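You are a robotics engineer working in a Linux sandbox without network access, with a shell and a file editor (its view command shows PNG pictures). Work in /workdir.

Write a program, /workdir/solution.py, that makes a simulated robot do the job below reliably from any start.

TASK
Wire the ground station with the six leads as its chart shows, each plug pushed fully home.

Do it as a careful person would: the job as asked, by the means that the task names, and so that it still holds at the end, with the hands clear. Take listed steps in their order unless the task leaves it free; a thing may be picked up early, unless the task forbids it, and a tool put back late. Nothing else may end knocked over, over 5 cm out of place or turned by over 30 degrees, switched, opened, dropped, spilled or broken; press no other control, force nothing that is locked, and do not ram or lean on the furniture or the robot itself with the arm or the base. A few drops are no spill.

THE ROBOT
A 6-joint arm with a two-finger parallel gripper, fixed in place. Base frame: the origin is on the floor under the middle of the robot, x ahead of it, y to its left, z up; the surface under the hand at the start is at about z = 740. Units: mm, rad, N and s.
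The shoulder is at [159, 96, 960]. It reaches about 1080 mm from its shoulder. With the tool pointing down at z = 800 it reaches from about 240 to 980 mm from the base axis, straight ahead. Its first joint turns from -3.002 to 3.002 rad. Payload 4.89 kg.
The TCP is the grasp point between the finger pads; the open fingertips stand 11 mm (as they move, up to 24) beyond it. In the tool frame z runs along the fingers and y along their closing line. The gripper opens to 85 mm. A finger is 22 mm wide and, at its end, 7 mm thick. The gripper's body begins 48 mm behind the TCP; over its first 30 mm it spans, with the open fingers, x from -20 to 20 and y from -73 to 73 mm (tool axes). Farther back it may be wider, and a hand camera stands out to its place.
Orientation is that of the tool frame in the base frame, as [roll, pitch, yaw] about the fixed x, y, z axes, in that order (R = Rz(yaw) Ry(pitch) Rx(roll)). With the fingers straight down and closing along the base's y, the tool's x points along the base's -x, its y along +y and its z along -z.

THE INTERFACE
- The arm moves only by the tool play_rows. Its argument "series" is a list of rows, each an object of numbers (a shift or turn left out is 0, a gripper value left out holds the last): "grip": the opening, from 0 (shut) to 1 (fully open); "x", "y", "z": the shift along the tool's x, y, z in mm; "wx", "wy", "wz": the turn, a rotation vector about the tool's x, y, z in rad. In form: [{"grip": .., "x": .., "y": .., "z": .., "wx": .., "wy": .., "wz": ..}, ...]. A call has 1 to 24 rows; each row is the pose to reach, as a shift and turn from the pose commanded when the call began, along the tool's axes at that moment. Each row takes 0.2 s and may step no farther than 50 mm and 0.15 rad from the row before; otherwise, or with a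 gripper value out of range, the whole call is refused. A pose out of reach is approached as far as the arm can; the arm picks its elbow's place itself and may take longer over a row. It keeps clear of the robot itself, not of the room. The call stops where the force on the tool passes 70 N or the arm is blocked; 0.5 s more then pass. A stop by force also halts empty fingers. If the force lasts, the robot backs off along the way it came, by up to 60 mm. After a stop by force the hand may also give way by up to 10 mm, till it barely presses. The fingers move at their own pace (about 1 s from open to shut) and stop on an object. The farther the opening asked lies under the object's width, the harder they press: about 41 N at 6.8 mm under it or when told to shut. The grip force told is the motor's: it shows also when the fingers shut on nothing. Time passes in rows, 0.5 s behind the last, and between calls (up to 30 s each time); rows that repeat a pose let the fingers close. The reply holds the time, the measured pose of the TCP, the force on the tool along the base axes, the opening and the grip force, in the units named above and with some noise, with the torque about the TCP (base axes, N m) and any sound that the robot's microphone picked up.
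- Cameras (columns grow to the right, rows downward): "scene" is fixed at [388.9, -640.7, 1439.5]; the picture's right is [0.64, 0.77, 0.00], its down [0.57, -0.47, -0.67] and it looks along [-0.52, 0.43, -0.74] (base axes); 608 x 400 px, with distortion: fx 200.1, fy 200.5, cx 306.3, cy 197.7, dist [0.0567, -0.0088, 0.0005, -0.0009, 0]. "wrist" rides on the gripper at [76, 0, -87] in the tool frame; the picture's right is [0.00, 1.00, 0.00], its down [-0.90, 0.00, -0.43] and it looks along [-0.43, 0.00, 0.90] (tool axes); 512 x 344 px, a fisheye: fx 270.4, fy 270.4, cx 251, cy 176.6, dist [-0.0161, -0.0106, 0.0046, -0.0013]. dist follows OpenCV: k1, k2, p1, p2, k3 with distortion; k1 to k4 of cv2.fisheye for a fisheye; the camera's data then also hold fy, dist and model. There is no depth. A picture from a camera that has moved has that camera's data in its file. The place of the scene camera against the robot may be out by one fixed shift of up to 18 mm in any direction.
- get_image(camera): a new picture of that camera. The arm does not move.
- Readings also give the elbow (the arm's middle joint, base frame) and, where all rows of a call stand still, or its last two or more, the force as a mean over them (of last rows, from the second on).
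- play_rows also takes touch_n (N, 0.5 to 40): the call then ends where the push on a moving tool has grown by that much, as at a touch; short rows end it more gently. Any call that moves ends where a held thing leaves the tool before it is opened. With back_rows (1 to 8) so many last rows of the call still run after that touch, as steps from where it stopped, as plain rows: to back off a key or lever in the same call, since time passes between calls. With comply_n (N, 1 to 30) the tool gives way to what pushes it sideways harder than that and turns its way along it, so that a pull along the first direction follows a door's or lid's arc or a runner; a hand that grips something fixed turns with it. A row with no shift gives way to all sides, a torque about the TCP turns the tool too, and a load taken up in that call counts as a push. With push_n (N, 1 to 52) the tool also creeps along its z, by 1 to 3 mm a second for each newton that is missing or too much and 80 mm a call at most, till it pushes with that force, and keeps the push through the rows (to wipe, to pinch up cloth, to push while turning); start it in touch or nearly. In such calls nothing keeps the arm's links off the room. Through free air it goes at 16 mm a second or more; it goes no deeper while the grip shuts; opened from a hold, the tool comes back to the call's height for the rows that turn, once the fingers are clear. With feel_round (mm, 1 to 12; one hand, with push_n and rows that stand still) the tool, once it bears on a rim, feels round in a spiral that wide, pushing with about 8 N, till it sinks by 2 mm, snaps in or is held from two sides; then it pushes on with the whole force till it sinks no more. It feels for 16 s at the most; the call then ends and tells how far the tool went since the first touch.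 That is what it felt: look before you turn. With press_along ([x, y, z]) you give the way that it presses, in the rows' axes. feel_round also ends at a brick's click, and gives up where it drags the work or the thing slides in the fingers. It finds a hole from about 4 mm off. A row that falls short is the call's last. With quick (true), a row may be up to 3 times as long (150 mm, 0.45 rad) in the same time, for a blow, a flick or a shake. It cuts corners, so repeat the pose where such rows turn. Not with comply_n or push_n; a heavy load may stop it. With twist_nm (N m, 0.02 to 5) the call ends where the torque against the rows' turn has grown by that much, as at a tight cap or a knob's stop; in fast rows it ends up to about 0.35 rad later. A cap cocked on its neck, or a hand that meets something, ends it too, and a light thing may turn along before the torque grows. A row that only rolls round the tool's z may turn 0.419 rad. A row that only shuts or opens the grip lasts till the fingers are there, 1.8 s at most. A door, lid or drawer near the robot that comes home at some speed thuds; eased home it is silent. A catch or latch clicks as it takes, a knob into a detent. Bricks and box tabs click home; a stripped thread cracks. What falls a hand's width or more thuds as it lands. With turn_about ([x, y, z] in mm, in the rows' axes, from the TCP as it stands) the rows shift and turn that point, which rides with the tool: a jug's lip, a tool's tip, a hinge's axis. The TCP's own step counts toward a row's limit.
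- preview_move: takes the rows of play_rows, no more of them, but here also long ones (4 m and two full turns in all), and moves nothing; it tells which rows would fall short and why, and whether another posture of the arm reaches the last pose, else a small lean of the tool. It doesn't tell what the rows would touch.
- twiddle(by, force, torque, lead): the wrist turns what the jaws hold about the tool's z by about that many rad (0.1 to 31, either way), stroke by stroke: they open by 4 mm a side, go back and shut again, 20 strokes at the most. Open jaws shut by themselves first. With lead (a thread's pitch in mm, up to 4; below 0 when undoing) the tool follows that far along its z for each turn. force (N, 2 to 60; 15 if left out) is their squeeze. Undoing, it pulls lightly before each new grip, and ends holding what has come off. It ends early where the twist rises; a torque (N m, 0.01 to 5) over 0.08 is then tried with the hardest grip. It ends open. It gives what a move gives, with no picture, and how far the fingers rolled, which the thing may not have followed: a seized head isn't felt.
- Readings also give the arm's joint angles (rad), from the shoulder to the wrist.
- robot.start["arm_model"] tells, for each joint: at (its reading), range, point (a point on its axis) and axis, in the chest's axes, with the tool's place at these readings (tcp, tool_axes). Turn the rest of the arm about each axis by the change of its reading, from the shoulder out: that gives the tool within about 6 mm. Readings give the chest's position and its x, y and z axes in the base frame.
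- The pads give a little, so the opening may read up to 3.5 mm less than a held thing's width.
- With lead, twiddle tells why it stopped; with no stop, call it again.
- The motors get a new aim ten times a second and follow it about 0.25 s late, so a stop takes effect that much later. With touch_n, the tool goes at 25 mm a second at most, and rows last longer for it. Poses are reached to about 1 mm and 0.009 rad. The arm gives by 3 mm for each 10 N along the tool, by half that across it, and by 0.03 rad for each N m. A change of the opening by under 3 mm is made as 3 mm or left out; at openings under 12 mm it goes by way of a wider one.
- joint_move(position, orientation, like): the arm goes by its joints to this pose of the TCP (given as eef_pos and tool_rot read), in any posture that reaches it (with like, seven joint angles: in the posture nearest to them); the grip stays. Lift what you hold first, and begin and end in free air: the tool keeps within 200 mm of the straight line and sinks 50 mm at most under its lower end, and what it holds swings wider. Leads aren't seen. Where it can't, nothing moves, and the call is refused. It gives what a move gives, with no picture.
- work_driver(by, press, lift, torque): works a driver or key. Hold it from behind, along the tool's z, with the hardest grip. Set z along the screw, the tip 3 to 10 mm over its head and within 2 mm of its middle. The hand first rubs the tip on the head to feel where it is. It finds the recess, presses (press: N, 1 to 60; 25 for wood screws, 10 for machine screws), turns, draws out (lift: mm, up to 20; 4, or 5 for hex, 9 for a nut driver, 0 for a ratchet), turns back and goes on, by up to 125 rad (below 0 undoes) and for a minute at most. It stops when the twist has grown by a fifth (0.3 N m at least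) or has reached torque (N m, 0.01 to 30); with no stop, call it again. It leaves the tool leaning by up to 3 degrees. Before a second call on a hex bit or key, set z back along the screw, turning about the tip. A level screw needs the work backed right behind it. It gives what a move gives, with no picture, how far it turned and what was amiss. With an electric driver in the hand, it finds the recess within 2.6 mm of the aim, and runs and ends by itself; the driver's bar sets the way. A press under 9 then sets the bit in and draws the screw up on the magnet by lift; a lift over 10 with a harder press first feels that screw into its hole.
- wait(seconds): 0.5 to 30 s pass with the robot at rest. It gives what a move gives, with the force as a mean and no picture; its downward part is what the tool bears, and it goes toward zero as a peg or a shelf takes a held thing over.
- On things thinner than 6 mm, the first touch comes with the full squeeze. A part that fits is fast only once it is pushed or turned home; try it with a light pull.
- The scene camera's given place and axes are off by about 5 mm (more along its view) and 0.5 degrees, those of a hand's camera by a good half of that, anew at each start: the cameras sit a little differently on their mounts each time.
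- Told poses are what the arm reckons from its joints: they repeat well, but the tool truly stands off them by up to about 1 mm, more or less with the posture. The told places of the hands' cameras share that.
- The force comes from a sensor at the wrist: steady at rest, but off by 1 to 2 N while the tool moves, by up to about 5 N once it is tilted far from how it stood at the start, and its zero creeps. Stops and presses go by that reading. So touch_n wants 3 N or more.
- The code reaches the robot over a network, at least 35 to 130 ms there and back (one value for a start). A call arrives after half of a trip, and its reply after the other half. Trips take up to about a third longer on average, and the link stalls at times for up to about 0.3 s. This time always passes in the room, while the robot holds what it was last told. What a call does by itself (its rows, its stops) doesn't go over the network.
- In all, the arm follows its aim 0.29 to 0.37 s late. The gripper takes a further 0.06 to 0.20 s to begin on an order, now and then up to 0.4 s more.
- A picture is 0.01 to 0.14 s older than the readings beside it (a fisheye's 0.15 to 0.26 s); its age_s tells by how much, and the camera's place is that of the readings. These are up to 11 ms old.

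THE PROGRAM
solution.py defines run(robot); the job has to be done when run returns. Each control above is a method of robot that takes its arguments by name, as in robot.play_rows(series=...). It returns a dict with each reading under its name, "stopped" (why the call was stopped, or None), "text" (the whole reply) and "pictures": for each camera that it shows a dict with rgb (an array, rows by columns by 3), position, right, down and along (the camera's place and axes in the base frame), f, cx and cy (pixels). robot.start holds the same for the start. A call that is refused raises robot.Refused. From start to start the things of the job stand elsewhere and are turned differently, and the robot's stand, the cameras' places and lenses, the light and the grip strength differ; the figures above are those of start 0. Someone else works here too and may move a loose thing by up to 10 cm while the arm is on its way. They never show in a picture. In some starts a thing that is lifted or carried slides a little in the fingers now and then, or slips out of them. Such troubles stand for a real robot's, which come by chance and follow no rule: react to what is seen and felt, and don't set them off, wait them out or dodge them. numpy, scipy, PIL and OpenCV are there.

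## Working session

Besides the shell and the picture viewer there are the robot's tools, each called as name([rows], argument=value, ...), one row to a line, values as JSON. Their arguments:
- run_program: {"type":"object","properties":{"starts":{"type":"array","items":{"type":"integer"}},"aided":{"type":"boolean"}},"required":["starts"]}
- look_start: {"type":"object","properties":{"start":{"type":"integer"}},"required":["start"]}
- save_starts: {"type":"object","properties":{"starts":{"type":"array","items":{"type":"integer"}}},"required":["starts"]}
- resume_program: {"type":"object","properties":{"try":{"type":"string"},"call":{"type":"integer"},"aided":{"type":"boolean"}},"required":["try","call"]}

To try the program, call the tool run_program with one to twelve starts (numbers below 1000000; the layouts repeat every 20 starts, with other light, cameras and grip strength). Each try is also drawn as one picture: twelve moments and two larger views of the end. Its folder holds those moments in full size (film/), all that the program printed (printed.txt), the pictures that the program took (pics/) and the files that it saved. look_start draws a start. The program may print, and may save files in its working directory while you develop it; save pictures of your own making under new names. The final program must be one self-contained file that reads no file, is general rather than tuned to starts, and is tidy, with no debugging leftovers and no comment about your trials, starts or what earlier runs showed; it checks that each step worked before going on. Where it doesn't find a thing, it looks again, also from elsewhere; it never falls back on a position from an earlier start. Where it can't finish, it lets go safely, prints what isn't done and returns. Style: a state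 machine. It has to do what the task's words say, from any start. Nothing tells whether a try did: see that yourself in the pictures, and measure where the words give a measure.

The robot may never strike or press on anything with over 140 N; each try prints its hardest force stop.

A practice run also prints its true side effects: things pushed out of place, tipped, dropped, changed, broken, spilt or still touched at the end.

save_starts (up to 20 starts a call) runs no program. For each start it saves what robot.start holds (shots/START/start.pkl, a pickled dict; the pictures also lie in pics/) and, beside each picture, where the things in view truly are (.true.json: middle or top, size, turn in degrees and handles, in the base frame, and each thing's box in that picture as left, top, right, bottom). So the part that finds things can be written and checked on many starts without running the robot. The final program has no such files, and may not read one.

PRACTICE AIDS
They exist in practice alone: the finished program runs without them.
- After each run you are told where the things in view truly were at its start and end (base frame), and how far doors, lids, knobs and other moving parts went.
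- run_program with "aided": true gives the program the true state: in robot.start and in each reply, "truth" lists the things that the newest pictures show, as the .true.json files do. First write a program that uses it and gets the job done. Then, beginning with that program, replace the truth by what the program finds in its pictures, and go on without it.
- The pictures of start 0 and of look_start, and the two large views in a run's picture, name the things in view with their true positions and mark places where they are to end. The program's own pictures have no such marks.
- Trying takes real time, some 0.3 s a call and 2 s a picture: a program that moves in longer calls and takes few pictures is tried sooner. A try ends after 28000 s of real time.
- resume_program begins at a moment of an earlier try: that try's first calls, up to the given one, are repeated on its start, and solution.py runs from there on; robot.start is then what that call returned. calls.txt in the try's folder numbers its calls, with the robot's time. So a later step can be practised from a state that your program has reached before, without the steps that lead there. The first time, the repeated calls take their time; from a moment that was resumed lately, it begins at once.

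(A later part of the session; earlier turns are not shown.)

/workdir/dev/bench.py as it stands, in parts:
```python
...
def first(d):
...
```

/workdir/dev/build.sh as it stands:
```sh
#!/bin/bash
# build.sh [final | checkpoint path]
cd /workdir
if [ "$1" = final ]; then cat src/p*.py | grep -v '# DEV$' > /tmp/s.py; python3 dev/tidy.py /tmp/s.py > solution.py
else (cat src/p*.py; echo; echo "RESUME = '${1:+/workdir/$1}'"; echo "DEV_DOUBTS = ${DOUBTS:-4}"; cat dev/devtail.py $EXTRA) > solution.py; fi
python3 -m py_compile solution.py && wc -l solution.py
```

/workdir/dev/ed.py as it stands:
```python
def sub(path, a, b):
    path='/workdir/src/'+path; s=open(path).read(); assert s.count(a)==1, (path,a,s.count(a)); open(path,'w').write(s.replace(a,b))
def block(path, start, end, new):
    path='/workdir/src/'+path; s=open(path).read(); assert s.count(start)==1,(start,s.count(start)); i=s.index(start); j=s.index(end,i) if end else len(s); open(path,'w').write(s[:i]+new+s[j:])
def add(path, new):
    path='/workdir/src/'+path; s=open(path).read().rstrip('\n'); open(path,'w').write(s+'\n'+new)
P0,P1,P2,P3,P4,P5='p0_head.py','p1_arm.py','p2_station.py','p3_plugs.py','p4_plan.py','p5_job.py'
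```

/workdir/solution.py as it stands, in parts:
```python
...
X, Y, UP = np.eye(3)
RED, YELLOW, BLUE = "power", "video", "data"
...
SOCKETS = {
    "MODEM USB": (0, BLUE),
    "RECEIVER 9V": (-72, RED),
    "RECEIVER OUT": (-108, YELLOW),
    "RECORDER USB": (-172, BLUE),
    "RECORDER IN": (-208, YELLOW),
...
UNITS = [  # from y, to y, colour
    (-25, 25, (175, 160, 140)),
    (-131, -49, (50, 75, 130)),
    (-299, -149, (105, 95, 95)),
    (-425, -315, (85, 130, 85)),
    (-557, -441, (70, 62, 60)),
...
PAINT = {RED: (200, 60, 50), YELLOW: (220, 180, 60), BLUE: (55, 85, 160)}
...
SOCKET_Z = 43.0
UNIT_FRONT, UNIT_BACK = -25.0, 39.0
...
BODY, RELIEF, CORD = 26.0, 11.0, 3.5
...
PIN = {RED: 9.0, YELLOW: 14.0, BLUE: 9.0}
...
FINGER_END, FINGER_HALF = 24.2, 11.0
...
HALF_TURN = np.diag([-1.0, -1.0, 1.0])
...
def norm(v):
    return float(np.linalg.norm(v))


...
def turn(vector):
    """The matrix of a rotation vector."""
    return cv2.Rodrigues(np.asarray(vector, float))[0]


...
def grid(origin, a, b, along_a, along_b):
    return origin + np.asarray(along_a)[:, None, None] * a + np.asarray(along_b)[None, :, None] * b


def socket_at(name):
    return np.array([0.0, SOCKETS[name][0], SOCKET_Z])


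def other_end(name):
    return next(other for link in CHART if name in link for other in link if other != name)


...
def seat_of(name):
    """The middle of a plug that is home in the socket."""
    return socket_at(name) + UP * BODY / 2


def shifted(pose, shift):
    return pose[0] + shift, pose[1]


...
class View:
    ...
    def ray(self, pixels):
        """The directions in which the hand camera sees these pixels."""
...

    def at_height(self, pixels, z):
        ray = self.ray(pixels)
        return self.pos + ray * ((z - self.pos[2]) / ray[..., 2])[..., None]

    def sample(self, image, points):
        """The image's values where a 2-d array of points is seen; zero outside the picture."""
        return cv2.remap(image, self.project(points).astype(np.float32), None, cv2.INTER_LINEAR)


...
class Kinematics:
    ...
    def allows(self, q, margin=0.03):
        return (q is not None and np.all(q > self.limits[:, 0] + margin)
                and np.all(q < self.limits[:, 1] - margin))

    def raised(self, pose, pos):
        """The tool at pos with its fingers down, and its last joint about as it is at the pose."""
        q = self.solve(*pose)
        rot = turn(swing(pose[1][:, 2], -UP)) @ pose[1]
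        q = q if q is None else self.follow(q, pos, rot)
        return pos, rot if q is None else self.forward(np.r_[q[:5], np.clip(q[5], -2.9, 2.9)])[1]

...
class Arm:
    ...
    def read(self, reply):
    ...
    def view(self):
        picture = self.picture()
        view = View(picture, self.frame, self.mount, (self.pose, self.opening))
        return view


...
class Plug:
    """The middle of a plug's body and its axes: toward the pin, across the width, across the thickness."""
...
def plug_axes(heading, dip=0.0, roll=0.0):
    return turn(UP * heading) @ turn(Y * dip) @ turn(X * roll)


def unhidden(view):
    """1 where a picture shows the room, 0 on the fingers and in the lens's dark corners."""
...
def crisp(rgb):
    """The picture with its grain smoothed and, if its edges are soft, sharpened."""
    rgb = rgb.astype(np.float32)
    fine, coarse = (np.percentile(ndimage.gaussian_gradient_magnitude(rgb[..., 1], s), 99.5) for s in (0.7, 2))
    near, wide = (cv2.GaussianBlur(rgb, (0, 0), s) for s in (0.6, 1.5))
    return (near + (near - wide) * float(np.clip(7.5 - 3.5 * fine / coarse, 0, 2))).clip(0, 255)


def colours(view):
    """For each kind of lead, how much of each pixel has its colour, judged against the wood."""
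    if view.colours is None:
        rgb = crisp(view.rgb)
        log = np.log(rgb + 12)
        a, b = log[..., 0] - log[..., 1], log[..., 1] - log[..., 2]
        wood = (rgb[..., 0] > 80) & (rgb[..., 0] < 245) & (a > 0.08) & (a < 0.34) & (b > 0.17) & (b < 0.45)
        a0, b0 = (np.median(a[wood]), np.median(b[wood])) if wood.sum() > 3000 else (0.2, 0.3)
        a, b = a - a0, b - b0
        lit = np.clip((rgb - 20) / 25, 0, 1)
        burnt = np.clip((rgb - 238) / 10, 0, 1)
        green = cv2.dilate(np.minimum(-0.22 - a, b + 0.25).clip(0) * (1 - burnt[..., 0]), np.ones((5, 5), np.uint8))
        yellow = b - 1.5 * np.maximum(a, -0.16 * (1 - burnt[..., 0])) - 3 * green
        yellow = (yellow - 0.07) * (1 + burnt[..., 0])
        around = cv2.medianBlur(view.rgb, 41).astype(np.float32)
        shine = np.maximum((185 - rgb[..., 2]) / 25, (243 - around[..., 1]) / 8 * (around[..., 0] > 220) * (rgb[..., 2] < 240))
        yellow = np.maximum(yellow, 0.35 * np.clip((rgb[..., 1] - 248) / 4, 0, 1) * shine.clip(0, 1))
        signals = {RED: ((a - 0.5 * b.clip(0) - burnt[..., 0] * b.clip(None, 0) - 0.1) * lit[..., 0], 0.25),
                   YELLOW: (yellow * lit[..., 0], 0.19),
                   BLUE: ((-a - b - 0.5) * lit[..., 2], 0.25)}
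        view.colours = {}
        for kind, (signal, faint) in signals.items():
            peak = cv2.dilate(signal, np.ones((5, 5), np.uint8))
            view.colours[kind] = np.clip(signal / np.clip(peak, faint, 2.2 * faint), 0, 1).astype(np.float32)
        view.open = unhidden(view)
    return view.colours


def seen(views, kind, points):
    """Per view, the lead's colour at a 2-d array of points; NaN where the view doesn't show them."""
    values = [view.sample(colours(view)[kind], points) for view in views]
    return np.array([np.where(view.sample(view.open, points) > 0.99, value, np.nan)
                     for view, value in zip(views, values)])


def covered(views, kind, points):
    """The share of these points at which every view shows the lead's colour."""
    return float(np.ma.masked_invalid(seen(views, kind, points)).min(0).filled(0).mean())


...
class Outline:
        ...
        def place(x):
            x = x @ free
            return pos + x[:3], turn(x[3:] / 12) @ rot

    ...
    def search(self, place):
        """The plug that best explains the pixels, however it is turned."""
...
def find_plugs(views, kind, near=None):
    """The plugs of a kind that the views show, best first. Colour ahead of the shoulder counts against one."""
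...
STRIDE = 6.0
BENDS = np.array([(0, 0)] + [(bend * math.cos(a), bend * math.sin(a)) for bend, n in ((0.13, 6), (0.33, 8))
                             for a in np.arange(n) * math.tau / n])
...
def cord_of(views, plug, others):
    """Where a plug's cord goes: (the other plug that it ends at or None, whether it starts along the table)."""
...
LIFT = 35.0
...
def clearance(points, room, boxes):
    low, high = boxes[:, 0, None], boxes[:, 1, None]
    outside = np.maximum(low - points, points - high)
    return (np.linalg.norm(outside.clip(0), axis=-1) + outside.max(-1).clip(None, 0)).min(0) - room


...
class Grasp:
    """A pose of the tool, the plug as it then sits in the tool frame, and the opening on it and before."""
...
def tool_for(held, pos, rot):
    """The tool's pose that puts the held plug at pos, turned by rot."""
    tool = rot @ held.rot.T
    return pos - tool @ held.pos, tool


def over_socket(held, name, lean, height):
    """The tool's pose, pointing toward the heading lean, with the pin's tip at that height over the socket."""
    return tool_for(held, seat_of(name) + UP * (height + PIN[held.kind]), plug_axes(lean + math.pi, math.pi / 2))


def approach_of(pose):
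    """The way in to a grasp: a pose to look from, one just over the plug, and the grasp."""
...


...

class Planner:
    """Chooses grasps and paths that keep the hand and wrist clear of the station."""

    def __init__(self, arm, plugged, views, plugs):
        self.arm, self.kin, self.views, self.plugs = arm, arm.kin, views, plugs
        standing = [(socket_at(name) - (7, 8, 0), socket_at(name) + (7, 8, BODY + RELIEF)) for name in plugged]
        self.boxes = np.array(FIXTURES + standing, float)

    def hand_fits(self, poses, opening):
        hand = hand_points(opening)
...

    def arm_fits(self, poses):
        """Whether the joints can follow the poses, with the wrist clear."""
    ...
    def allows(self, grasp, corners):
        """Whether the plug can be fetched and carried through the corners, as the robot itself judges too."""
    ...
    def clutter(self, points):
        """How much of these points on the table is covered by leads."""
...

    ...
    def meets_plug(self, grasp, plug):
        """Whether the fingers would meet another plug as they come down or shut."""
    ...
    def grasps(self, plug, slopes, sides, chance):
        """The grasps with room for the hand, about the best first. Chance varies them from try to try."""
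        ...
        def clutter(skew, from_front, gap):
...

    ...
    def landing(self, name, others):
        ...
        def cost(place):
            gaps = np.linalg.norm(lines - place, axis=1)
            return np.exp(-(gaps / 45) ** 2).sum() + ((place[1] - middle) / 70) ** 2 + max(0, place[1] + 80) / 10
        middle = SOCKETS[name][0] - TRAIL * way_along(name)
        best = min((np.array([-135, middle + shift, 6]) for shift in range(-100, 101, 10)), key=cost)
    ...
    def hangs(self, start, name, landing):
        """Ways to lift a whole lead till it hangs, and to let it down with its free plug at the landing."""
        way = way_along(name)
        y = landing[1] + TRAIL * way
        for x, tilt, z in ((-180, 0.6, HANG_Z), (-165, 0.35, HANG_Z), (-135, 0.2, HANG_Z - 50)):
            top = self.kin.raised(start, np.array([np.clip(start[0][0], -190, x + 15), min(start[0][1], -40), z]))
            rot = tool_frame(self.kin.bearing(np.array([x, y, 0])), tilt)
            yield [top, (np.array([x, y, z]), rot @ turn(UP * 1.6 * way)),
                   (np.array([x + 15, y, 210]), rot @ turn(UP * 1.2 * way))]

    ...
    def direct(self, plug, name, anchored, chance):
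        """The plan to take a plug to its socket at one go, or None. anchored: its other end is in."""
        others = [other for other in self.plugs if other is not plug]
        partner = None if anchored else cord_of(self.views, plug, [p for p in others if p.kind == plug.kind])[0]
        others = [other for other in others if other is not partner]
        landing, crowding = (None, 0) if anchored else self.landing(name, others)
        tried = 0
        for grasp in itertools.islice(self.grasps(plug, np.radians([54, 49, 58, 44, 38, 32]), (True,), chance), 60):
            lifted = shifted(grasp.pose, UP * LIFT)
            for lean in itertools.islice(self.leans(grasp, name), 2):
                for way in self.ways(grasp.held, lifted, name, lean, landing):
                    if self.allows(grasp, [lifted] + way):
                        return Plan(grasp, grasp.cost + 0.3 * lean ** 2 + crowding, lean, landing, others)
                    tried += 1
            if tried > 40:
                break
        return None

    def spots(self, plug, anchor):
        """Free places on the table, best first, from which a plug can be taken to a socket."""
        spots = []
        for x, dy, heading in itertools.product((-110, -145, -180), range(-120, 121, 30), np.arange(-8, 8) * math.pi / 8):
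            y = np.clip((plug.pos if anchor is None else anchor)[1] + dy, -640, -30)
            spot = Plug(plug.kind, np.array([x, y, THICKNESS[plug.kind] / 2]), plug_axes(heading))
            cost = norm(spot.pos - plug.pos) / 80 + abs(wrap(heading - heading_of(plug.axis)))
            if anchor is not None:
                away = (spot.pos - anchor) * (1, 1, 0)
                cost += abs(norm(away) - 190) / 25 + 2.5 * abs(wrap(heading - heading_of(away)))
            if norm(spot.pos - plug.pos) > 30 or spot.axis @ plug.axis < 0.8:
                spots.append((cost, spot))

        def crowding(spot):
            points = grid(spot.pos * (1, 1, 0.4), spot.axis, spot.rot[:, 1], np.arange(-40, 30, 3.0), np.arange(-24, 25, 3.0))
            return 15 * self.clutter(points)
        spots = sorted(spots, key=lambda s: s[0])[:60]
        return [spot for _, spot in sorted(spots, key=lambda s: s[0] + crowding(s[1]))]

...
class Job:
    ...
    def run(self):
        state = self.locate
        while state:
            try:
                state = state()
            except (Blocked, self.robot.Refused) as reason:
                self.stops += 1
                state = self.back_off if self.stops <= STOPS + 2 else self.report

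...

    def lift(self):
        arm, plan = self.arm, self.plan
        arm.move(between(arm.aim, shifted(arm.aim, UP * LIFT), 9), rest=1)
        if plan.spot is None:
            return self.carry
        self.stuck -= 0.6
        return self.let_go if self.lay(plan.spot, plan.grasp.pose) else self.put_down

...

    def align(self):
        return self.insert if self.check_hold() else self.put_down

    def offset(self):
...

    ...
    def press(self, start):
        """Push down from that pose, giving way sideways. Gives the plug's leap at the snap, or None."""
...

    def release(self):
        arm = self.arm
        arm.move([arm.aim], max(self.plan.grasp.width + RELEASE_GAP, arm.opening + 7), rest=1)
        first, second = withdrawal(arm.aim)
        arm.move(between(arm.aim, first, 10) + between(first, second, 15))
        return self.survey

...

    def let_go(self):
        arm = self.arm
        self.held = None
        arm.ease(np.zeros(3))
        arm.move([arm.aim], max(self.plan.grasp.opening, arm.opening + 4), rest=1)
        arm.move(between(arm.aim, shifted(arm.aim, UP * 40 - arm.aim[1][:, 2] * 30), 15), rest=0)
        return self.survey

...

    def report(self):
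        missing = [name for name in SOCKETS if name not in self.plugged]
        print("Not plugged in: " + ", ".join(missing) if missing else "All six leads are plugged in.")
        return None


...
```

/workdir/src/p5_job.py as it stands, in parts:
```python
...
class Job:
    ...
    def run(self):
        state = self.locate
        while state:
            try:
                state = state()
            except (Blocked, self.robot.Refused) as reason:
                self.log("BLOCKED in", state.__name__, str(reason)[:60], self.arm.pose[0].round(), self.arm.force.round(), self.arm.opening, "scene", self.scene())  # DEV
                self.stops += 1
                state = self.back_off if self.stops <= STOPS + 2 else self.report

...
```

```bash
cd /workdir; awk 'length>110{print FNR": "length": "$0}' solution.py
```

```text
478: 114: SHADE = {RED: 0.4, YELLOW: 1.3, BLUE: 0.6}  # a plug's shaded sides show less colour, so it looks this much higher
518: 111:     fine, coarse = (np.percentile(ndimage.gaussian_gradient_magnitude(rgb[..., 1], s), 99.5) for s in (0.7, 2))
534: 116:         green = cv2.dilate(np.minimum(-0.22 - a, b + 0.25).clip(0) * (1 - burnt[..., 0]), np.ones((5, 5), np.uint8))
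538: 127:         shine = np.maximum((185 - rgb[..., 2]) / 25, (243 - around[..., 1]) / 8 * (around[..., 0] > 220) * (rgb[..., 2] < 240))
571: 120:     for middle, half, rounding in ((0, body - 2, 2), (-BODY / 2 - 2, (2, 0, 0), 3.4), (-BODY / 2 - 10, (7, 0, 0), 2.2)):
607: 117:         inside, outside = (np.bincount(index, values * zone, self.views) / (np.bincount(index, zone, self.views) + 1)
636: 113:         others = [best.rot @ HALF_TURN, best.rot @ turn(X * (math.pi / 2 if self.kind == BLUE else math.pi / 4))]
645: 111:         thick = cv2.distanceTransform((colours(view)[kind] * view.open > 0.5).astype(np.uint8), cv2.DIST_L2, 5)
652: 111:             if ray[2] > -0.3 or distance > 520 or not 3.6 < thick[row, column] * distance / view.focal[0] < 15:
666: 118:     in_unit = (x > UNIT_FRONT - 2) & (x < UNIT_BACK + 2) & (y > UNITS[-1][0]) & (y < UNITS[0][1]) & (z < SOCKET_Z + 2)
688: 111:     """The plugs of a kind that the views show, best first. Colour ahead of the shoulder counts against one."""
700: 113:         plug.match -= 0.2 * covered(views, kind, grid(plug.pos, plug.axis, plug.rot[:, 1], (18, 21), (-2, 0, 2)))
713: 124:     strip = view.sample(view.rgb.astype(np.float32), grid(face, plug.axis, plug.rot[:, 1], span, np.linspace(-1.5, 1.5, 7)))
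752: 116:         costs = (costs[:, None] + (1 - support) ** 2 + 2.5 * (BENDS ** 2).sum(1) + 9 * (points[..., 2] < 0)).ravel()
762: 112:     """Where a plug's cord goes: (the other plug that it ends at or None, whether it starts along the table)."""
770: 113:             if other is not plug and np.any(there & ((paths[:, -1] - paths[:, -2]) @ other.axis > 0.8 * STRIDE)):
832: 112:     """How a plug is taken and carried: to a socket, with the tool turned by lean, or to a spot on the table."""
848: 111:     """The tool's pose, pointing toward the heading lean, with the pin's tip at that height over the socket."""
849: 113:     return tool_for(held, seat_of(name) + UP * (height + PIN[held.kind]), plug_axes(lean + math.pi, math.pi / 2))
872: 116:     pos = plug.pos - rot[:, 0] * back - rot[:, 2] * max(height / 2, 6) - tool @ [-side * FINGER_HALF, 0, FINGER_END]
879: 116:     depth = (plug.pos - pos - tool @ [-side * FINGER_HALF * (1 if camera_ahead else -1), 0, FINGER_END]) @ rot[:, 2]
888: 111:         standing = [(socket_at(name) - (7, 8, 0), socket_at(name) + (7, 8, BODY + RELIEF)) for name in plugged]
893: 113:         return all(clearance(hand[:, :3] @ rot.T + pos, hand[:, 3], self.boxes).min() >= 0 for pos, rot in poses)
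931: 116:         points = np.array([(x, side * y, FINGER_END - up) for up in range(0, 21, 5) for x in np.linspace(-11, 11, 5)
937: 115:                 boxes = np.array([(-half, half), ((-half[0] - RELIEF, -3, -3), (half[0] + PIN[other.kind], 3, 3))])
975: 120:                 if self.hand_fits(way_in, grasp.opening) and not self.meets_plug(grasp, plug) and self.arm_fits(way_in):
998: 112:         """Where near a socket the free plug of a hanging lead comes down clear of those plugs, and the cost."""
1003: 113:             return np.exp(-(gaps / 45) ** 2).sum() + ((place[1] - middle) / 70) ** 2 + max(0, place[1] + 80) / 10
1013: 114:             top = self.kin.raised(start, np.array([np.clip(start[0][0], -190, x + 15), min(start[0][1], -40), z]))
1032: 112:         partner = None if anchored else cord_of(self.views, plug, [p for p in others if p.kind == plug.kind])[0]
1036: 116:         for grasp in itertools.islice(self.grasps(plug, np.radians([54, 49, 58, 44, 38, 32]), (True,), chance), 60):
1050: 122:         for x, dy, heading in itertools.product((-110, -145, -180), range(-120, 121, 30), np.arange(-8, 8) * math.pi / 8):
1061: 126:             points = grid(spot.pos * (1, 1, 0.4), spot.axis, spot.rot[:, 1], np.arange(-40, 30, 3.0), np.arange(-24, 25, 3.0))
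1074: 113:         """The plan to lay a plug down where it is easier to take, or None. After failures, its cord is taken."""
1083: 116:             if self.hand_fits(approach_of(again.pose), 30) and self.allows(again, [shifted(again.pose, UP * LIFT)]):
1207: 113:             return (10 * (partner is not None) + 3 * flat + 4.5 * stayed + astray + 30 * max(0, 0.8 - plug.match)
1223: 117:         half_in = [name for name in self.plugged if other_end(name) not in self.plugged and SOCKETS[name][1] == kind]
1293: 114:         if grasp.width > CORD and plug.kind != BLUE and np.abs(grasp.pose[1][:, 1] @ now.rot[:, 1:]).min() > 0.42:
1296: 119:         self.planner.plugs = [other for kind in PAINT for other in find_plugs(views + self.views, kind, grasp.pose[0])]
1437: 113:         """Push the plug home. Where it meets the rim, try all round; where a cord is in the way, wipe it off."""
1441: 124:             start = shifted(over_socket(self.held, self.socket, lean, 3), self.offset() + plug_axes(lean) @ (*probes[0], 0))
```

```bash
cd /workdir; rm -rf old/src_v3c_copy; cp -r src old/src_v3d; cat > /tmp/e.py <<'E'
exec(open('/workdir/dev/ed.py').read())
# ---- plugs
sub(P3,'''SHADE = {RED: 0.4, YELLOW: 1.3, BLUE: 0.6}  # a plug's shaded sides show less colour, so it looks this much higher
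''','''# A plug's shaded sides show less colour, so it looks this much higher than it is.
SHADE = {RED: 0.4, YELLOW: 1.3, BLUE: 0.6}
''')
sub(P3,'''    fine, coarse = (np.percentile(ndimage.gaussian_gradient_magnitude(rgb[..., 1], s), 99.5) for s in (0.7, 2))
''','''    edges = (ndimage.gaussian_gradient_magnitude(rgb[..., 1], s) for s in (0.7, 2))
    fine, coarse = (np.percentile(edge, 99.5) for edge in edges)
''')
block(P3,'def colours(view):','def seen(','''def tints(rgb):
    """How much redder and how much yellower than the table's wood each pixel is."""
    log = np.log(rgb + 12)
    a, b = log[..., 0] - log[..., 1], log[..., 1] - log[..., 2]
    wood = (rgb[..., 0] > 80) & (rgb[..., 0] < 245) & (a > 0.08) & (a < 0.34) & (b > 0.17) & (b < 0.45)
    a0, b0 = (np.median(a[wood]), np.median(b[wood])) if wood.sum() > 3000 else (0.2, 0.3)
    return a - a0, b - b0


def colours(view):
    """For each kind of lead, how much of each pixel has its colour."""
    if view.colours is None:
        rgb = crisp(view.rgb)
        red, green, blue = rgb.transpose(2, 0, 1)
        a, b = tints(rgb)
        lit = np.clip((rgb - 20) / 25, 0, 1)
        burnt = np.clip((red - 238) / 10, 0, 1)
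        patch = np.ones((5, 5), np.uint8)
        # The edge of a green thing looks yellow against the wood.
        greenish = cv2.dilate(np.minimum(-0.22 - a, b + 0.25).clip(0) * (1 - burnt), patch)
        yellow = (b - 1.5 * np.maximum(a, -0.16 * (1 - burnt)) - 3 * greenish - 0.07) * (1 + burnt)
        # In glare, yellow burns out to near white.
        around = cv2.medianBlur(view.rgb, 41).astype(np.float32)
        stands_out = (243 - around[..., 1]) / 8 * (around[..., 0] > 220) * (blue < 240)
        shine = np.maximum((185 - blue) / 25, stands_out).clip(0, 1)
        yellow = np.maximum(yellow, 0.35 * np.clip((green - 248) / 4, 0, 1) * shine)
        signals = {RED: ((a - 0.5 * b.clip(0) - burnt * b.clip(None, 0) - 0.1) * lit[..., 0], 0.25),
                   YELLOW: (yellow * lit[..., 0], 0.19),
                   BLUE: ((-a - b - 0.5) * lit[..., 2], 0.25)}
        view.colours = {}
        for kind, (signal, faint) in signals.items():
            peak = np.clip(cv2.dilate(signal, patch), faint, 2.2 * faint)
            view.colours[kind] = np.clip(signal / peak, 0, 1).astype(np.float32)
        view.open = unhidden(view)
    return view.colours


''')
sub(P3,'''    for middle, half, rounding in ((0, body - 2, 2), (-BODY / 2 - 2, (2, 0, 0), 3.4), (-BODY / 2 - 10, (7, 0, 0), 2.2)):
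''','''    boxes = ((0, body - 2, 2), (-BODY / 2 - 2, (2, 0, 0), 3.4), (-BODY / 2 - 10, (7, 0, 0), 2.2))
    for middle, half, rounding in boxes:
''')
sub(P3,'''        inside, outside = (np.bincount(index, values * zone, self.views) / (np.bincount(index, zone, self.views) + 1)
''','''        inside, outside = (np.bincount(index, values * zone, self.views)
                           / (np.bincount(index, zone, self.views) + 1)
''')
sub(P3,'''        others = [best.rot @ HALF_TURN, best.rot @ turn(X * (math.pi / 2 if self.kind == BLUE else math.pi / 4))]
''','''        roll = math.pi / 2 if self.kind == BLUE else math.pi / 4
        others = [best.rot @ HALF_TURN, best.rot @ turn(X * roll)]
''')
sub(P3,'''        thick = cv2.distanceTransform((colours(view)[kind] * view.open > 0.5).astype(np.uint8), cv2.DIST_L2, 5)
''','''        mask = (colours(view)[kind] * view.open > 0.5).astype(np.uint8)
        thick = cv2.distanceTransform(mask, cv2.DIST_L2, 5)
''')
sub(P3,'''            if ray[2] > -0.3 or distance > 520 or not 3.6 < thick[row, column] * distance / view.focal[0] < 15:
''','''            radius = thick[row, column] * distance / view.focal[0]
            if ray[2] > -0.3 or distance > 520 or not 3.6 < radius < 15:
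''')
sub(P3,'''    in_unit = (x > UNIT_FRONT - 2) & (x < UNIT_BACK + 2) & (y > UNITS[-1][0]) & (y < UNITS[0][1]) & (z < SOCKET_Z + 2)
''','''    in_row = (x > UNIT_FRONT - 2) & (x < UNIT_BACK + 2) & (y > UNITS[-1][0]) & (y < UNITS[0][1])
    in_unit = in_row & (z < SOCKET_Z + 2)
''')
sub(P3,'''    """The plugs of a kind that the views show, best first. Colour ahead of the shoulder counts against one."""''',
 '''    """The plugs of a kind that the views show, best first."""''')
sub(P3,'''        plug.match -= 0.2 * covered(views, kind, grid(plug.pos, plug.axis, plug.rot[:, 1], (18, 21), (-2, 0, 2)))
''','''        pin = grid(plug.pos, plug.axis, plug.rot[:, 1], (18, 21), (-2, 0, 2))
        plug.match -= 0.2 * covered(views, kind, pin)  # a true plug has bare metal there
''')
sub(P3,'''    strip = view.sample(view.rgb.astype(np.float32), grid(face, plug.axis, plug.rot[:, 1], span, np.linspace(-1.5, 1.5, 7)))
''','''    points = grid(face, plug.axis, plug.rot[:, 1], span, np.linspace(-1.5, 1.5, 7))
    strip = view.sample(view.rgb.astype(np.float32), points)
''')
sub(P3,'''        costs = (costs[:, None] + (1 - support) ** 2 + 2.5 * (BENDS ** 2).sum(1) + 9 * (points[..., 2] < 0)).ravel()
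''','''        sunk = points[..., 2] < 0
        costs = (costs[:, None] + (1 - support) ** 2 + 2.5 * (BENDS ** 2).sum(1) + 9 * sunk).ravel()
''')
sub(P3,'''    """Where a plug's cord goes: (the other plug that it ends at or None, whether it starts along the table)."""''',
 '''    """The other plug that a plug's cord ends at or None, and whether it starts along the table."""''')
sub(P3,'''            if other is not plug and np.any(there & ((paths[:, -1] - paths[:, -2]) @ other.axis > 0.8 * STRIDE)):
''','''            in_line = (paths[:, -1] - paths[:, -2]) @ other.axis > 0.8 * STRIDE
            if other is not plug and np.any(there & in_line):
''')
# ---- planning
sub(P4,'''    """How a plug is taken and carried: to a socket, with the tool turned by lean, or to a spot on the table."""''',
 '''    """How a plug is taken and carried: to a socket, with the tool turned by lean, or to a free spot."""''')
sub(P4,'''    """The tool's pose, pointing toward the heading lean, with the pin's tip at that height over the socket."""
    return tool_for(held, seat_of(name) + UP * (height + PIN[held.kind]), plug_axes(lean + math.pi, math.pi / 2))
''','''    """The tool's pose, pointing toward the heading lean, with the pin at that height over the socket."""
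    upright = plug_axes(lean + math.pi, math.pi / 2)
    return tool_for(held, seat_of(name) + UP * (height + PIN[held.kind]), upright)
''')
block(P4,'''    pos = plug.pos - rot[:, 0] * back - rot[:, 2]''','''class Planner:''','''    corner = tool @ [-side * FINGER_HALF, 0, FINGER_END]  # the fingertips' lowest
    pos = plug.pos - rot[:, 0] * back - rot[:, 2] * max(height / 2, 6) - corner
    lowest = (pos[2] + tool[2, 2] * FINGER_END - abs(tool[2, 0]) * FINGER_HALF
              - abs(tool[2, 1]) * ((width + gap) / 2 + 7))
    pos = pos + rot[:, 2] * max(0, floor + 1 - lowest) / max(rot[2, 2], 0.5)
    depth = (plug.pos - pos - corner) @ rot[:, 2]
    if not camera_ahead:
        tool = tool @ HALF_TURN
    held = Plug(plug.kind, (plug.pos - pos) @ tool, tool.T @ rot)
    return Grasp((pos, tool), held, width, width + gap, 0.7 * max(0, 4 - depth) + 20 * (depth < -2.5))


''')
sub(P4,'''        standing = [(socket_at(name) - (7, 8, 0), socket_at(name) + (7, 8, BODY + RELIEF)) for name in plugged]
''','''        standing = [socket_at(name) + [(-7, -8, 0), (7, 8, BODY + RELIEF)] for name in plugged]
''')
sub(P4,'''        return all(clearance(hand[:, :3] @ rot.T + pos, hand[:, 3], self.boxes).min() >= 0 for pos, rot in poses)
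''','''        return all(clearance(hand[:, :3] @ rot.T + pos, hand[:, 3], self.boxes).min() >= 0
                   for pos, rot in poses)
''')
sub(P4,'''        points = np.array([(x, side * y, FINGER_END - up) for up in range(0, 21, 5) for x in np.linspace(-11, 11, 5)
''','''        points = np.array([(x, side * y, FINGER_END - up)
                           for up in range(0, 21, 5) for x in np.linspace(-FINGER_HALF, FINGER_HALF, 5)
''')
sub(P4,'''                boxes = np.array([(-half, half), ((-half[0] - RELIEF, -3, -3), (half[0] + PIN[other.kind], 3, 3))])
''','''                core = (-half[0] - RELIEF, -3, -3), (half[0] + PIN[other.kind], 3, 3)
                boxes = np.array([(-half, half), core])
''')
sub(P4,'''                if self.hand_fits(way_in, grasp.opening) and not self.meets_plug(grasp, plug) and self.arm_fits(way_in):
''','''                if (self.hand_fits(way_in, grasp.opening) and not self.meets_plug(grasp, plug)
                        and self.arm_fits(way_in)):
''')
sub(P4,'''        """Where near a socket the free plug of a hanging lead comes down clear of those plugs, and the cost."""''',
 '''        """Where the free plug of a hanging lead should come down, clear of those plugs, and the cost."""''')
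sub(P4,'''            gaps = np.linalg.norm(lines - place, axis=1)
            return np.exp(-(gaps / 45) ** 2).sum() + ((place[1] - middle) / 70) ** 2 + max(0, place[1] + 80) / 10
''','''            crowding = np.exp(-(np.linalg.norm(lines - place, axis=1) / 45) ** 2).sum()
            return crowding + ((place[1] - middle) / 70) ** 2 + max(0, place[1] + 80) / 10
''')
sub(P4,'''            top = self.kin.raised(start, np.array([np.clip(start[0][0], -190, x + 15), min(start[0][1], -40), z]))
''','''            top = np.array([np.clip(start[0][0], -190, x + 15), min(start[0][1], -40), z])
''')
sub(P4,'''            yield [top, (np.array([x, y, z]), rot @ turn(UP * 1.6 * way)),
''','''            yield [self.kin.raised(start, top), (np.array([x, y, z]), rot @ turn(UP * 1.6 * way)),
''')
sub(P4,'''        partner = None if anchored else cord_of(self.views, plug, [p for p in others if p.kind == plug.kind])[0]
''','''        alike = [other for other in others if other.kind == plug.kind]
        partner = None if anchored else cord_of(self.views, plug, alike)[0]
''')
sub(P4,'''        tried = 0
        for grasp in itertools.islice(self.grasps(plug, np.radians([54, 49, 58, 44, 38, 32]), (True,), chance), 60):
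''','''        slopes, tried = np.radians([54, 49, 58, 44, 38, 32]), 0
        for grasp in itertools.islice(self.grasps(plug, slopes, (True,), chance), 60):
''')
sub(P4,'''        spots = []
        for x, dy, heading in itertools.product((-110, -145, -180), range(-120, 121, 30), np.arange(-8, 8) * math.pi / 8):
''','''        spots, headings = [], np.arange(-8, 8) * math.pi / 8
        for x, dy, heading in itertools.product((-110, -145, -180), range(-120, 121, 30), headings):
''')
sub(P4,'''            points = grid(spot.pos * (1, 1, 0.4), spot.axis, spot.rot[:, 1], np.arange(-40, 30, 3.0), np.arange(-24, 25, 3.0))
            return 15 * self.clutter(points)
''','''            along, across = np.arange(-40, 30, 3.0), np.arange(-24, 25, 3.0)
            return 15 * self.clutter(grid(spot.pos * (1, 1, 0.4), spot.axis, spot.rot[:, 1], along, across))
''')
sub(P4,'''        """The plan to lay a plug down where it is easier to take, or None. After failures, its cord is taken."""''',
 '''        """The plan to lay a plug where it is easier to take, or None. After failures, its cord is taken."""''')
sub(P4,'''            if self.hand_fits(approach_of(again.pose), 30) and self.allows(again, [shifted(again.pose, UP * LIFT)]):
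''','''            lifted = shifted(again.pose, UP * LIFT)
            if self.hand_fits(approach_of(again.pose), 30) and self.allows(again, [lifted]):
''')
# ---- job
sub(P5,'''            return (10 * (partner is not None) + 3 * flat + 4.5 * stayed + astray + 30 * max(0, 0.8 - plug.match)
                    + 2 * (plug.pos[2] > 60) + max(0, norm(plug.pos - socket_at(anchor)) - 260) / 15)
''','''            too_far = max(0, norm(plug.pos - socket_at(anchor)) - 260) / 15
            unclear = 30 * max(0, 0.8 - plug.match) + 2 * (plug.pos[2] > 60)
            return 10 * (partner is not None) + 3 * flat + 4.5 * stayed + astray + too_far + unclear
''')
sub(P5,'''        half_in = [name for name in self.plugged if other_end(name) not in self.plugged and SOCKETS[name][1] == kind]
''','''        half_in = [name for name in self.plugged
                   if other_end(name) not in self.plugged and SOCKETS[name][1] == kind]
''')
sub(P5,'''        if grasp.width > CORD and plug.kind != BLUE and np.abs(grasp.pose[1][:, 1] @ now.rot[:, 1:]).min() > 0.42:
            grasp.slack = 5.2  # it lies on an edge, so the fingers may find it across its corners
        self.plug = now
        self.planner.plugs = [other for kind in PAINT for other in find_plugs(views + self.views, kind, grasp.pose[0])]
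''','''        on_edge = np.abs(grasp.pose[1][:, 1] @ now.rot[:, 1:]).min() > 0.42
        if grasp.width > CORD and plug.kind != BLUE and on_edge:
            grasp.slack = 5.2  # the fingers may find it across its corners
        self.plug = now
        self.planner.plugs = [other for kind in PAINT
                              for other in find_plugs(views + self.views, kind, grasp.pose[0])]
''')
sub(P5,'''        """Push the plug home. Where it meets the rim, try all round; where a cord is in the way, wipe it off."""''',
 '''        """Push the plug home. If it meets the rim, try all round; if a cord is in the way, wipe it off."""''')
sub(P5,'''            start = shifted(over_socket(self.held, self.socket, lean, 3), self.offset() + plug_axes(lean) @ (*probes[0], 0))
            leap = self.press(start)
''','''            aside = self.offset() + plug_axes(lean) @ (*probes[0], 0)
            leap = self.press(shifted(over_socket(self.held, self.socket, lean, 3), aside))
''')
sub(P5,'''    def lift(self):
        arm, plan = self.arm, self.plan
''','''    def lift(self):
        """Lift the plug off the table, and go on to its socket or to the spot that was planned for it."""
        arm, plan = self.arm, self.plan
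''')
sub(P5,'''        self.stuck -= 0.6
''','''        self.stuck -= 0.6  # a plug that is laid better is some headway
''')
sub(P5,'''    def align(self):
''','''    def align(self):
        """Over the socket, see once more how the plug sits in the fingers."""
''')
sub(P5,'''    def release(self):
''','''    def release(self):
        """Open the fingers and draw them back from a plug in its socket."""
''')
sub(P5,'''    def let_go(self):
''','''    def let_go(self):
        """Open the fingers and rise from a plug on the table."""
''')
sub(P5,'''    def report(self):
''','''    def report(self):
        """Print what is not done."""
''')
E
python3 /tmp/e.py; dev/build.sh final; awk 'length>110{print FNR": "length": "$0}' solution.py
cat > dev/lint.py <<'E'
import ast,sys,re,builtins
src=open('solution.py').read(); t=ast.parse(src)
loads={n.id for n in ast.walk(t) if isinstance(n,ast.Name) and isinstance(n.ctx,ast.Load)}|{n.attr for n in ast.walk(t) if isinstance(n,ast.Attribute) and isinstance(n.ctx,ast.Load)}
for n in ast.walk(t):
    if isinstance(n,(ast.FunctionDef,ast.ClassDef)) and n.name not in loads and not n.name.startswith('__'): print('unused def',n.name)
    if isinstance(n,(ast.Import,ast.ImportFrom)):
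        for a in n.names:
            if (a.asname or a.name) not in loads: print('unused import',a.name)
    if isinstance(n,ast.Attribute) and isinstance(n.ctx,ast.Store) and n.attr not in loads: print('unused attr',n.attr,n.lineno)
    if isinstance(n,ast.FunctionDef):
        l={x.id for x in ast.walk(n) if isinstance(x,ast.Name) and isinstance(x.ctx,ast.Load)}
        for x in ast.walk(n):
            if isinstance(x,ast.Name) and isinstance(x.ctx,ast.Store) and x.id not in l and x.id!='_': print('unused local',n.name,x.id,x.lineno)
            if isinstance(x,ast.arg) and x.arg not in l and x.arg!='self': print('unused arg',n.name,x.arg)
for n in t.body:
    if isinstance(n,ast.Assign):
        for x in ast.walk(n):
            if isinstance(x,ast.Name) and isinstance(x.ctx,ast.Store) and x.id not in loads: print('unused const',x.id)
defined={x.id for x in ast.walk(t) if isinstance(x,ast.Name) and isinstance(x.ctx,ast.Store)}|{x.arg for x in ast.walk(t) if isinstance(x,ast.arg)}|{x.name for x in ast.walk(t) if isinstance(x,(ast.FunctionDef,ast.ClassDef,ast.ExceptHandler))}|{(a.asname or a.name) for x in ast.walk(t) if isinstance(x,(ast.Import,ast.ImportFrom)) for a in x.names}|set(dir(builtins))
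print('undefined',{n.id for n in ast.walk(t) if isinstance(n,ast.Name) and isinstance(n.ctx,ast.Load)}-defined)
for n in ast.walk(t):
    if isinstance(n,ast.ExceptHandler) and n.name and n.name not in {x.id for x in ast.walk(n) if isinstance(x,ast.Name)}: print('unused exc',n.name)
print([l for l in src.split('\n') if re.search(r'DEV|self\.log|self\.save|truth|pickle|open\(',l)])
E
python3 dev/lint.py
```

```text
1566 solution.py
unused def at_height
undefined set()
unused exc reason
[]
```

```bash
cd /workdir; cat > /tmp/e.py <<'E'
exec(open('/workdir/dev/ed.py').read())
sub(P0,'''    def at_height(self, pixels, z):
        ray = self.ray(pixels)
        return self.pos + ray * ((z - self.pos[2]) / ray[..., 2])[..., None]

''','') if 'def at_height' in open('/workdir/src/'+P0).read() else sub(P1,'''    def at_height(self, pixels, z):
        ray = self.ray(pixels)
        return self.pos + ray * ((z - self.pos[2]) / ray[..., 2])[..., None]

''','')
sub(P5,'except (Blocked, self.robot.Refused) as reason:','except (Blocked, self.robot.Refused):')
sub(P5,'str(reason)[:60]','str(__import__("sys").exc_info()[1])[:60]')
E
python3 /tmp/e.py; dev/build.sh final; python3 dev/lint.py; cat dev/t27.py; grep -n '^TRAVEL_Z\|^FIXTURES' solution.py
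```

```text
1562 solution.py
undefined set()
[]
# offline: run choose on saved surveys.  args run:n ...
exec(open('/workdir/dev/lib.py').read())
for a in sys.argv[1:]:
    run,n=a.split(':'); V,pl,_=loadv(glob.glob(f'runs/{run}/v{int(n):03d}_*')[0]); s=int(run.split('start')[1])
    R=FakeRobot(s); j=Job(R); j.log=lambda *a:print(*[str(x) for x in a]); j.arm.use_frame(*V[0].frame); j.views=V; j.arm.aim=V[-1].hand[0]
    j.plugged={n:None for n in pl}
    if os.environ.get('ONLY'): j.tries={l:(0 if os.environ['ONLY'] in l else 99) for l in CHART}
    t=time.time(); j.find_loose(); j.attempts=[np.array(x) for x in eval(os.environ.get("ATT","[]"))]; j.doubts=len(j.attempts); print(a,j.choose().__name__,'%.1fs'%(time.time()-t))
794:FIXTURES = [  # boxes (low corner, high corner) that the hand keeps out of
806:TRAVEL_Z = 280.0  # above the loops of the leads
```

```bash
cd /workdir; sed 's#/workdir/src/#/workdir/old/src_v3d/#' dev/lib.py > /tmp/lib_old.py; sed 's#/workdir/dev/lib.py#/tmp/lib_old.py#' dev/t27.py > /tmp/t27_old.py
A="031_start86:1 031_start86:19 031_start86:49 031_start86:57 030_start58:1 030_start54:1 031_start80:1 $(for r in 031_start74 031_start80 030_start58; do ls runs/$r | grep survey | sed -n '4p;7p;10p;12p' | cut -c2-4 | sed "s/^/$r:/"; done)"
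(python3 /tmp/t27_old.py $A | sed -E 's/ [0-9.]+s$//' > /tmp/old.txt) & python3 dev/t27.py $A | sed -E 's/ [0-9.]+s$//' > /tmp/new.txt; wait; diff /tmp/old.txt /tmp/new.txt && echo same; wc -l /tmp/new.txt; cut -c1-150 /tmp/new.txt | head -20
```

```text
same
44 /tmp/new.txt
-> MODEM USB d(-153.4 -87.8 4.0 h12 t-0 r0 m0.92) spot None held d(-3.3 0.0 26.1 h0 t-36 r0 m0.00) w 16.0 32.0 cost 2.4 lean 0 [-135.  -90.    6.]
031_start86:1 approach
-> POWER 5V p(-109.1 -28.5 6.0 h5 t-0 r0 m0.92) spot None held p(-2.2 0.0 24.4 h0 t-36 r0 m0.00) w 12.0 28.0 cost 1.4 lean 0 [-135. -280.    6.]
031_start86:19 approach
-> MONITOR IN v(-142.5 -522.2 6.0 h-2 t-0 r0 m0.62) spot v(-145.0 -552.2 6.0 h0 t-0 r0 m0.00) held v(-35.9 1.9 18.9 h176 t-0 r-0 m0.00) w 3.5 13.5 cos
031_start86:49 approach
  ends v(-95.0 -395.9 14.5 h-176 t29 r8 m0.92) 0.0 v(-41.2 -391.1 36.5 h9 t-23 r-16 m0.62) 5.4 off None
-> RECORDER OUT v(-95.0 -395.9 14.5 h-176 t29 r8 m0.92) spot None held v(-1.6 -0.0 23.6 h0 t-36 r0 m0.00) w 12.0 28.0 cost 0.0 lean 0 None
031_start86:57 approach
-> MODEM USB d(-122.8 -116.5 4.0 h30 t-0 r0 m0.88) spot None held d(-3.3 -0.0 26.1 h0 t-36 r-0 m0.00) w 16.0 32.0 cost 2.6 lean 0 [-135. -120.    6.]
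030_start58:1 approach
-> MODEM USB d(-116.3 -64.4 4.0 h11 t-0 r0 m0.94) spot None held d(-3.3 -0.0 26.1 h0 t-36 r0 m0.00) w 16.0 32.0 cost 1.8 lean 0 [-135.  -90.    6.]
030_start54:1 approach
-> MODEM USB d(-84.3 -124.0 4.0 h-8 t-0 r0 m0.93) spot None held d(-3.3 -0.0 26.1 h0 t-36 r-0 m0.00) w 16.0 32.0 cost 2.7 lean 0 [-135. -110.    6.]
031_start80:1 approach
-> MONITOR 12V p(-104.1 -448.1 6.0 h-8 t-0 r0 m0.85) spot None held p(-2.2 -0.0 24.4 h-0 t-36 r0 m0.00) w 12.0 28.0 cost 0.7 lean 0 [-135. -438.    6.
031_start74:011 approach
  ends p(-91.8 -315.2 10.4 h-144 t22 r6 m0.86) 0.0 p(-116.4 -20.7 6.0 h11 t-0 r0 m0.92) 20.3 p(-124.5 22.6 6.0 h12 t-0 r0 m0.93) 23.2 off None
-> RECORDER 5V p(-91.8 -315.2 10.4 h-144 t22 r6 m0.86) spot None held p(-1.6 -0.0 23.6 h0 t-36 r0 m0.00) w 12.0 28.0 cost 0.0 lean 0 None
031_start74:023 approach
```

```bash
cd /workdir; cp solution.py old/final_1.py; cp -r src old/src_f1; md5sum solution.py
```

```text
d2bc6f38000170ccebca5a1c646004fe  solution.py
```

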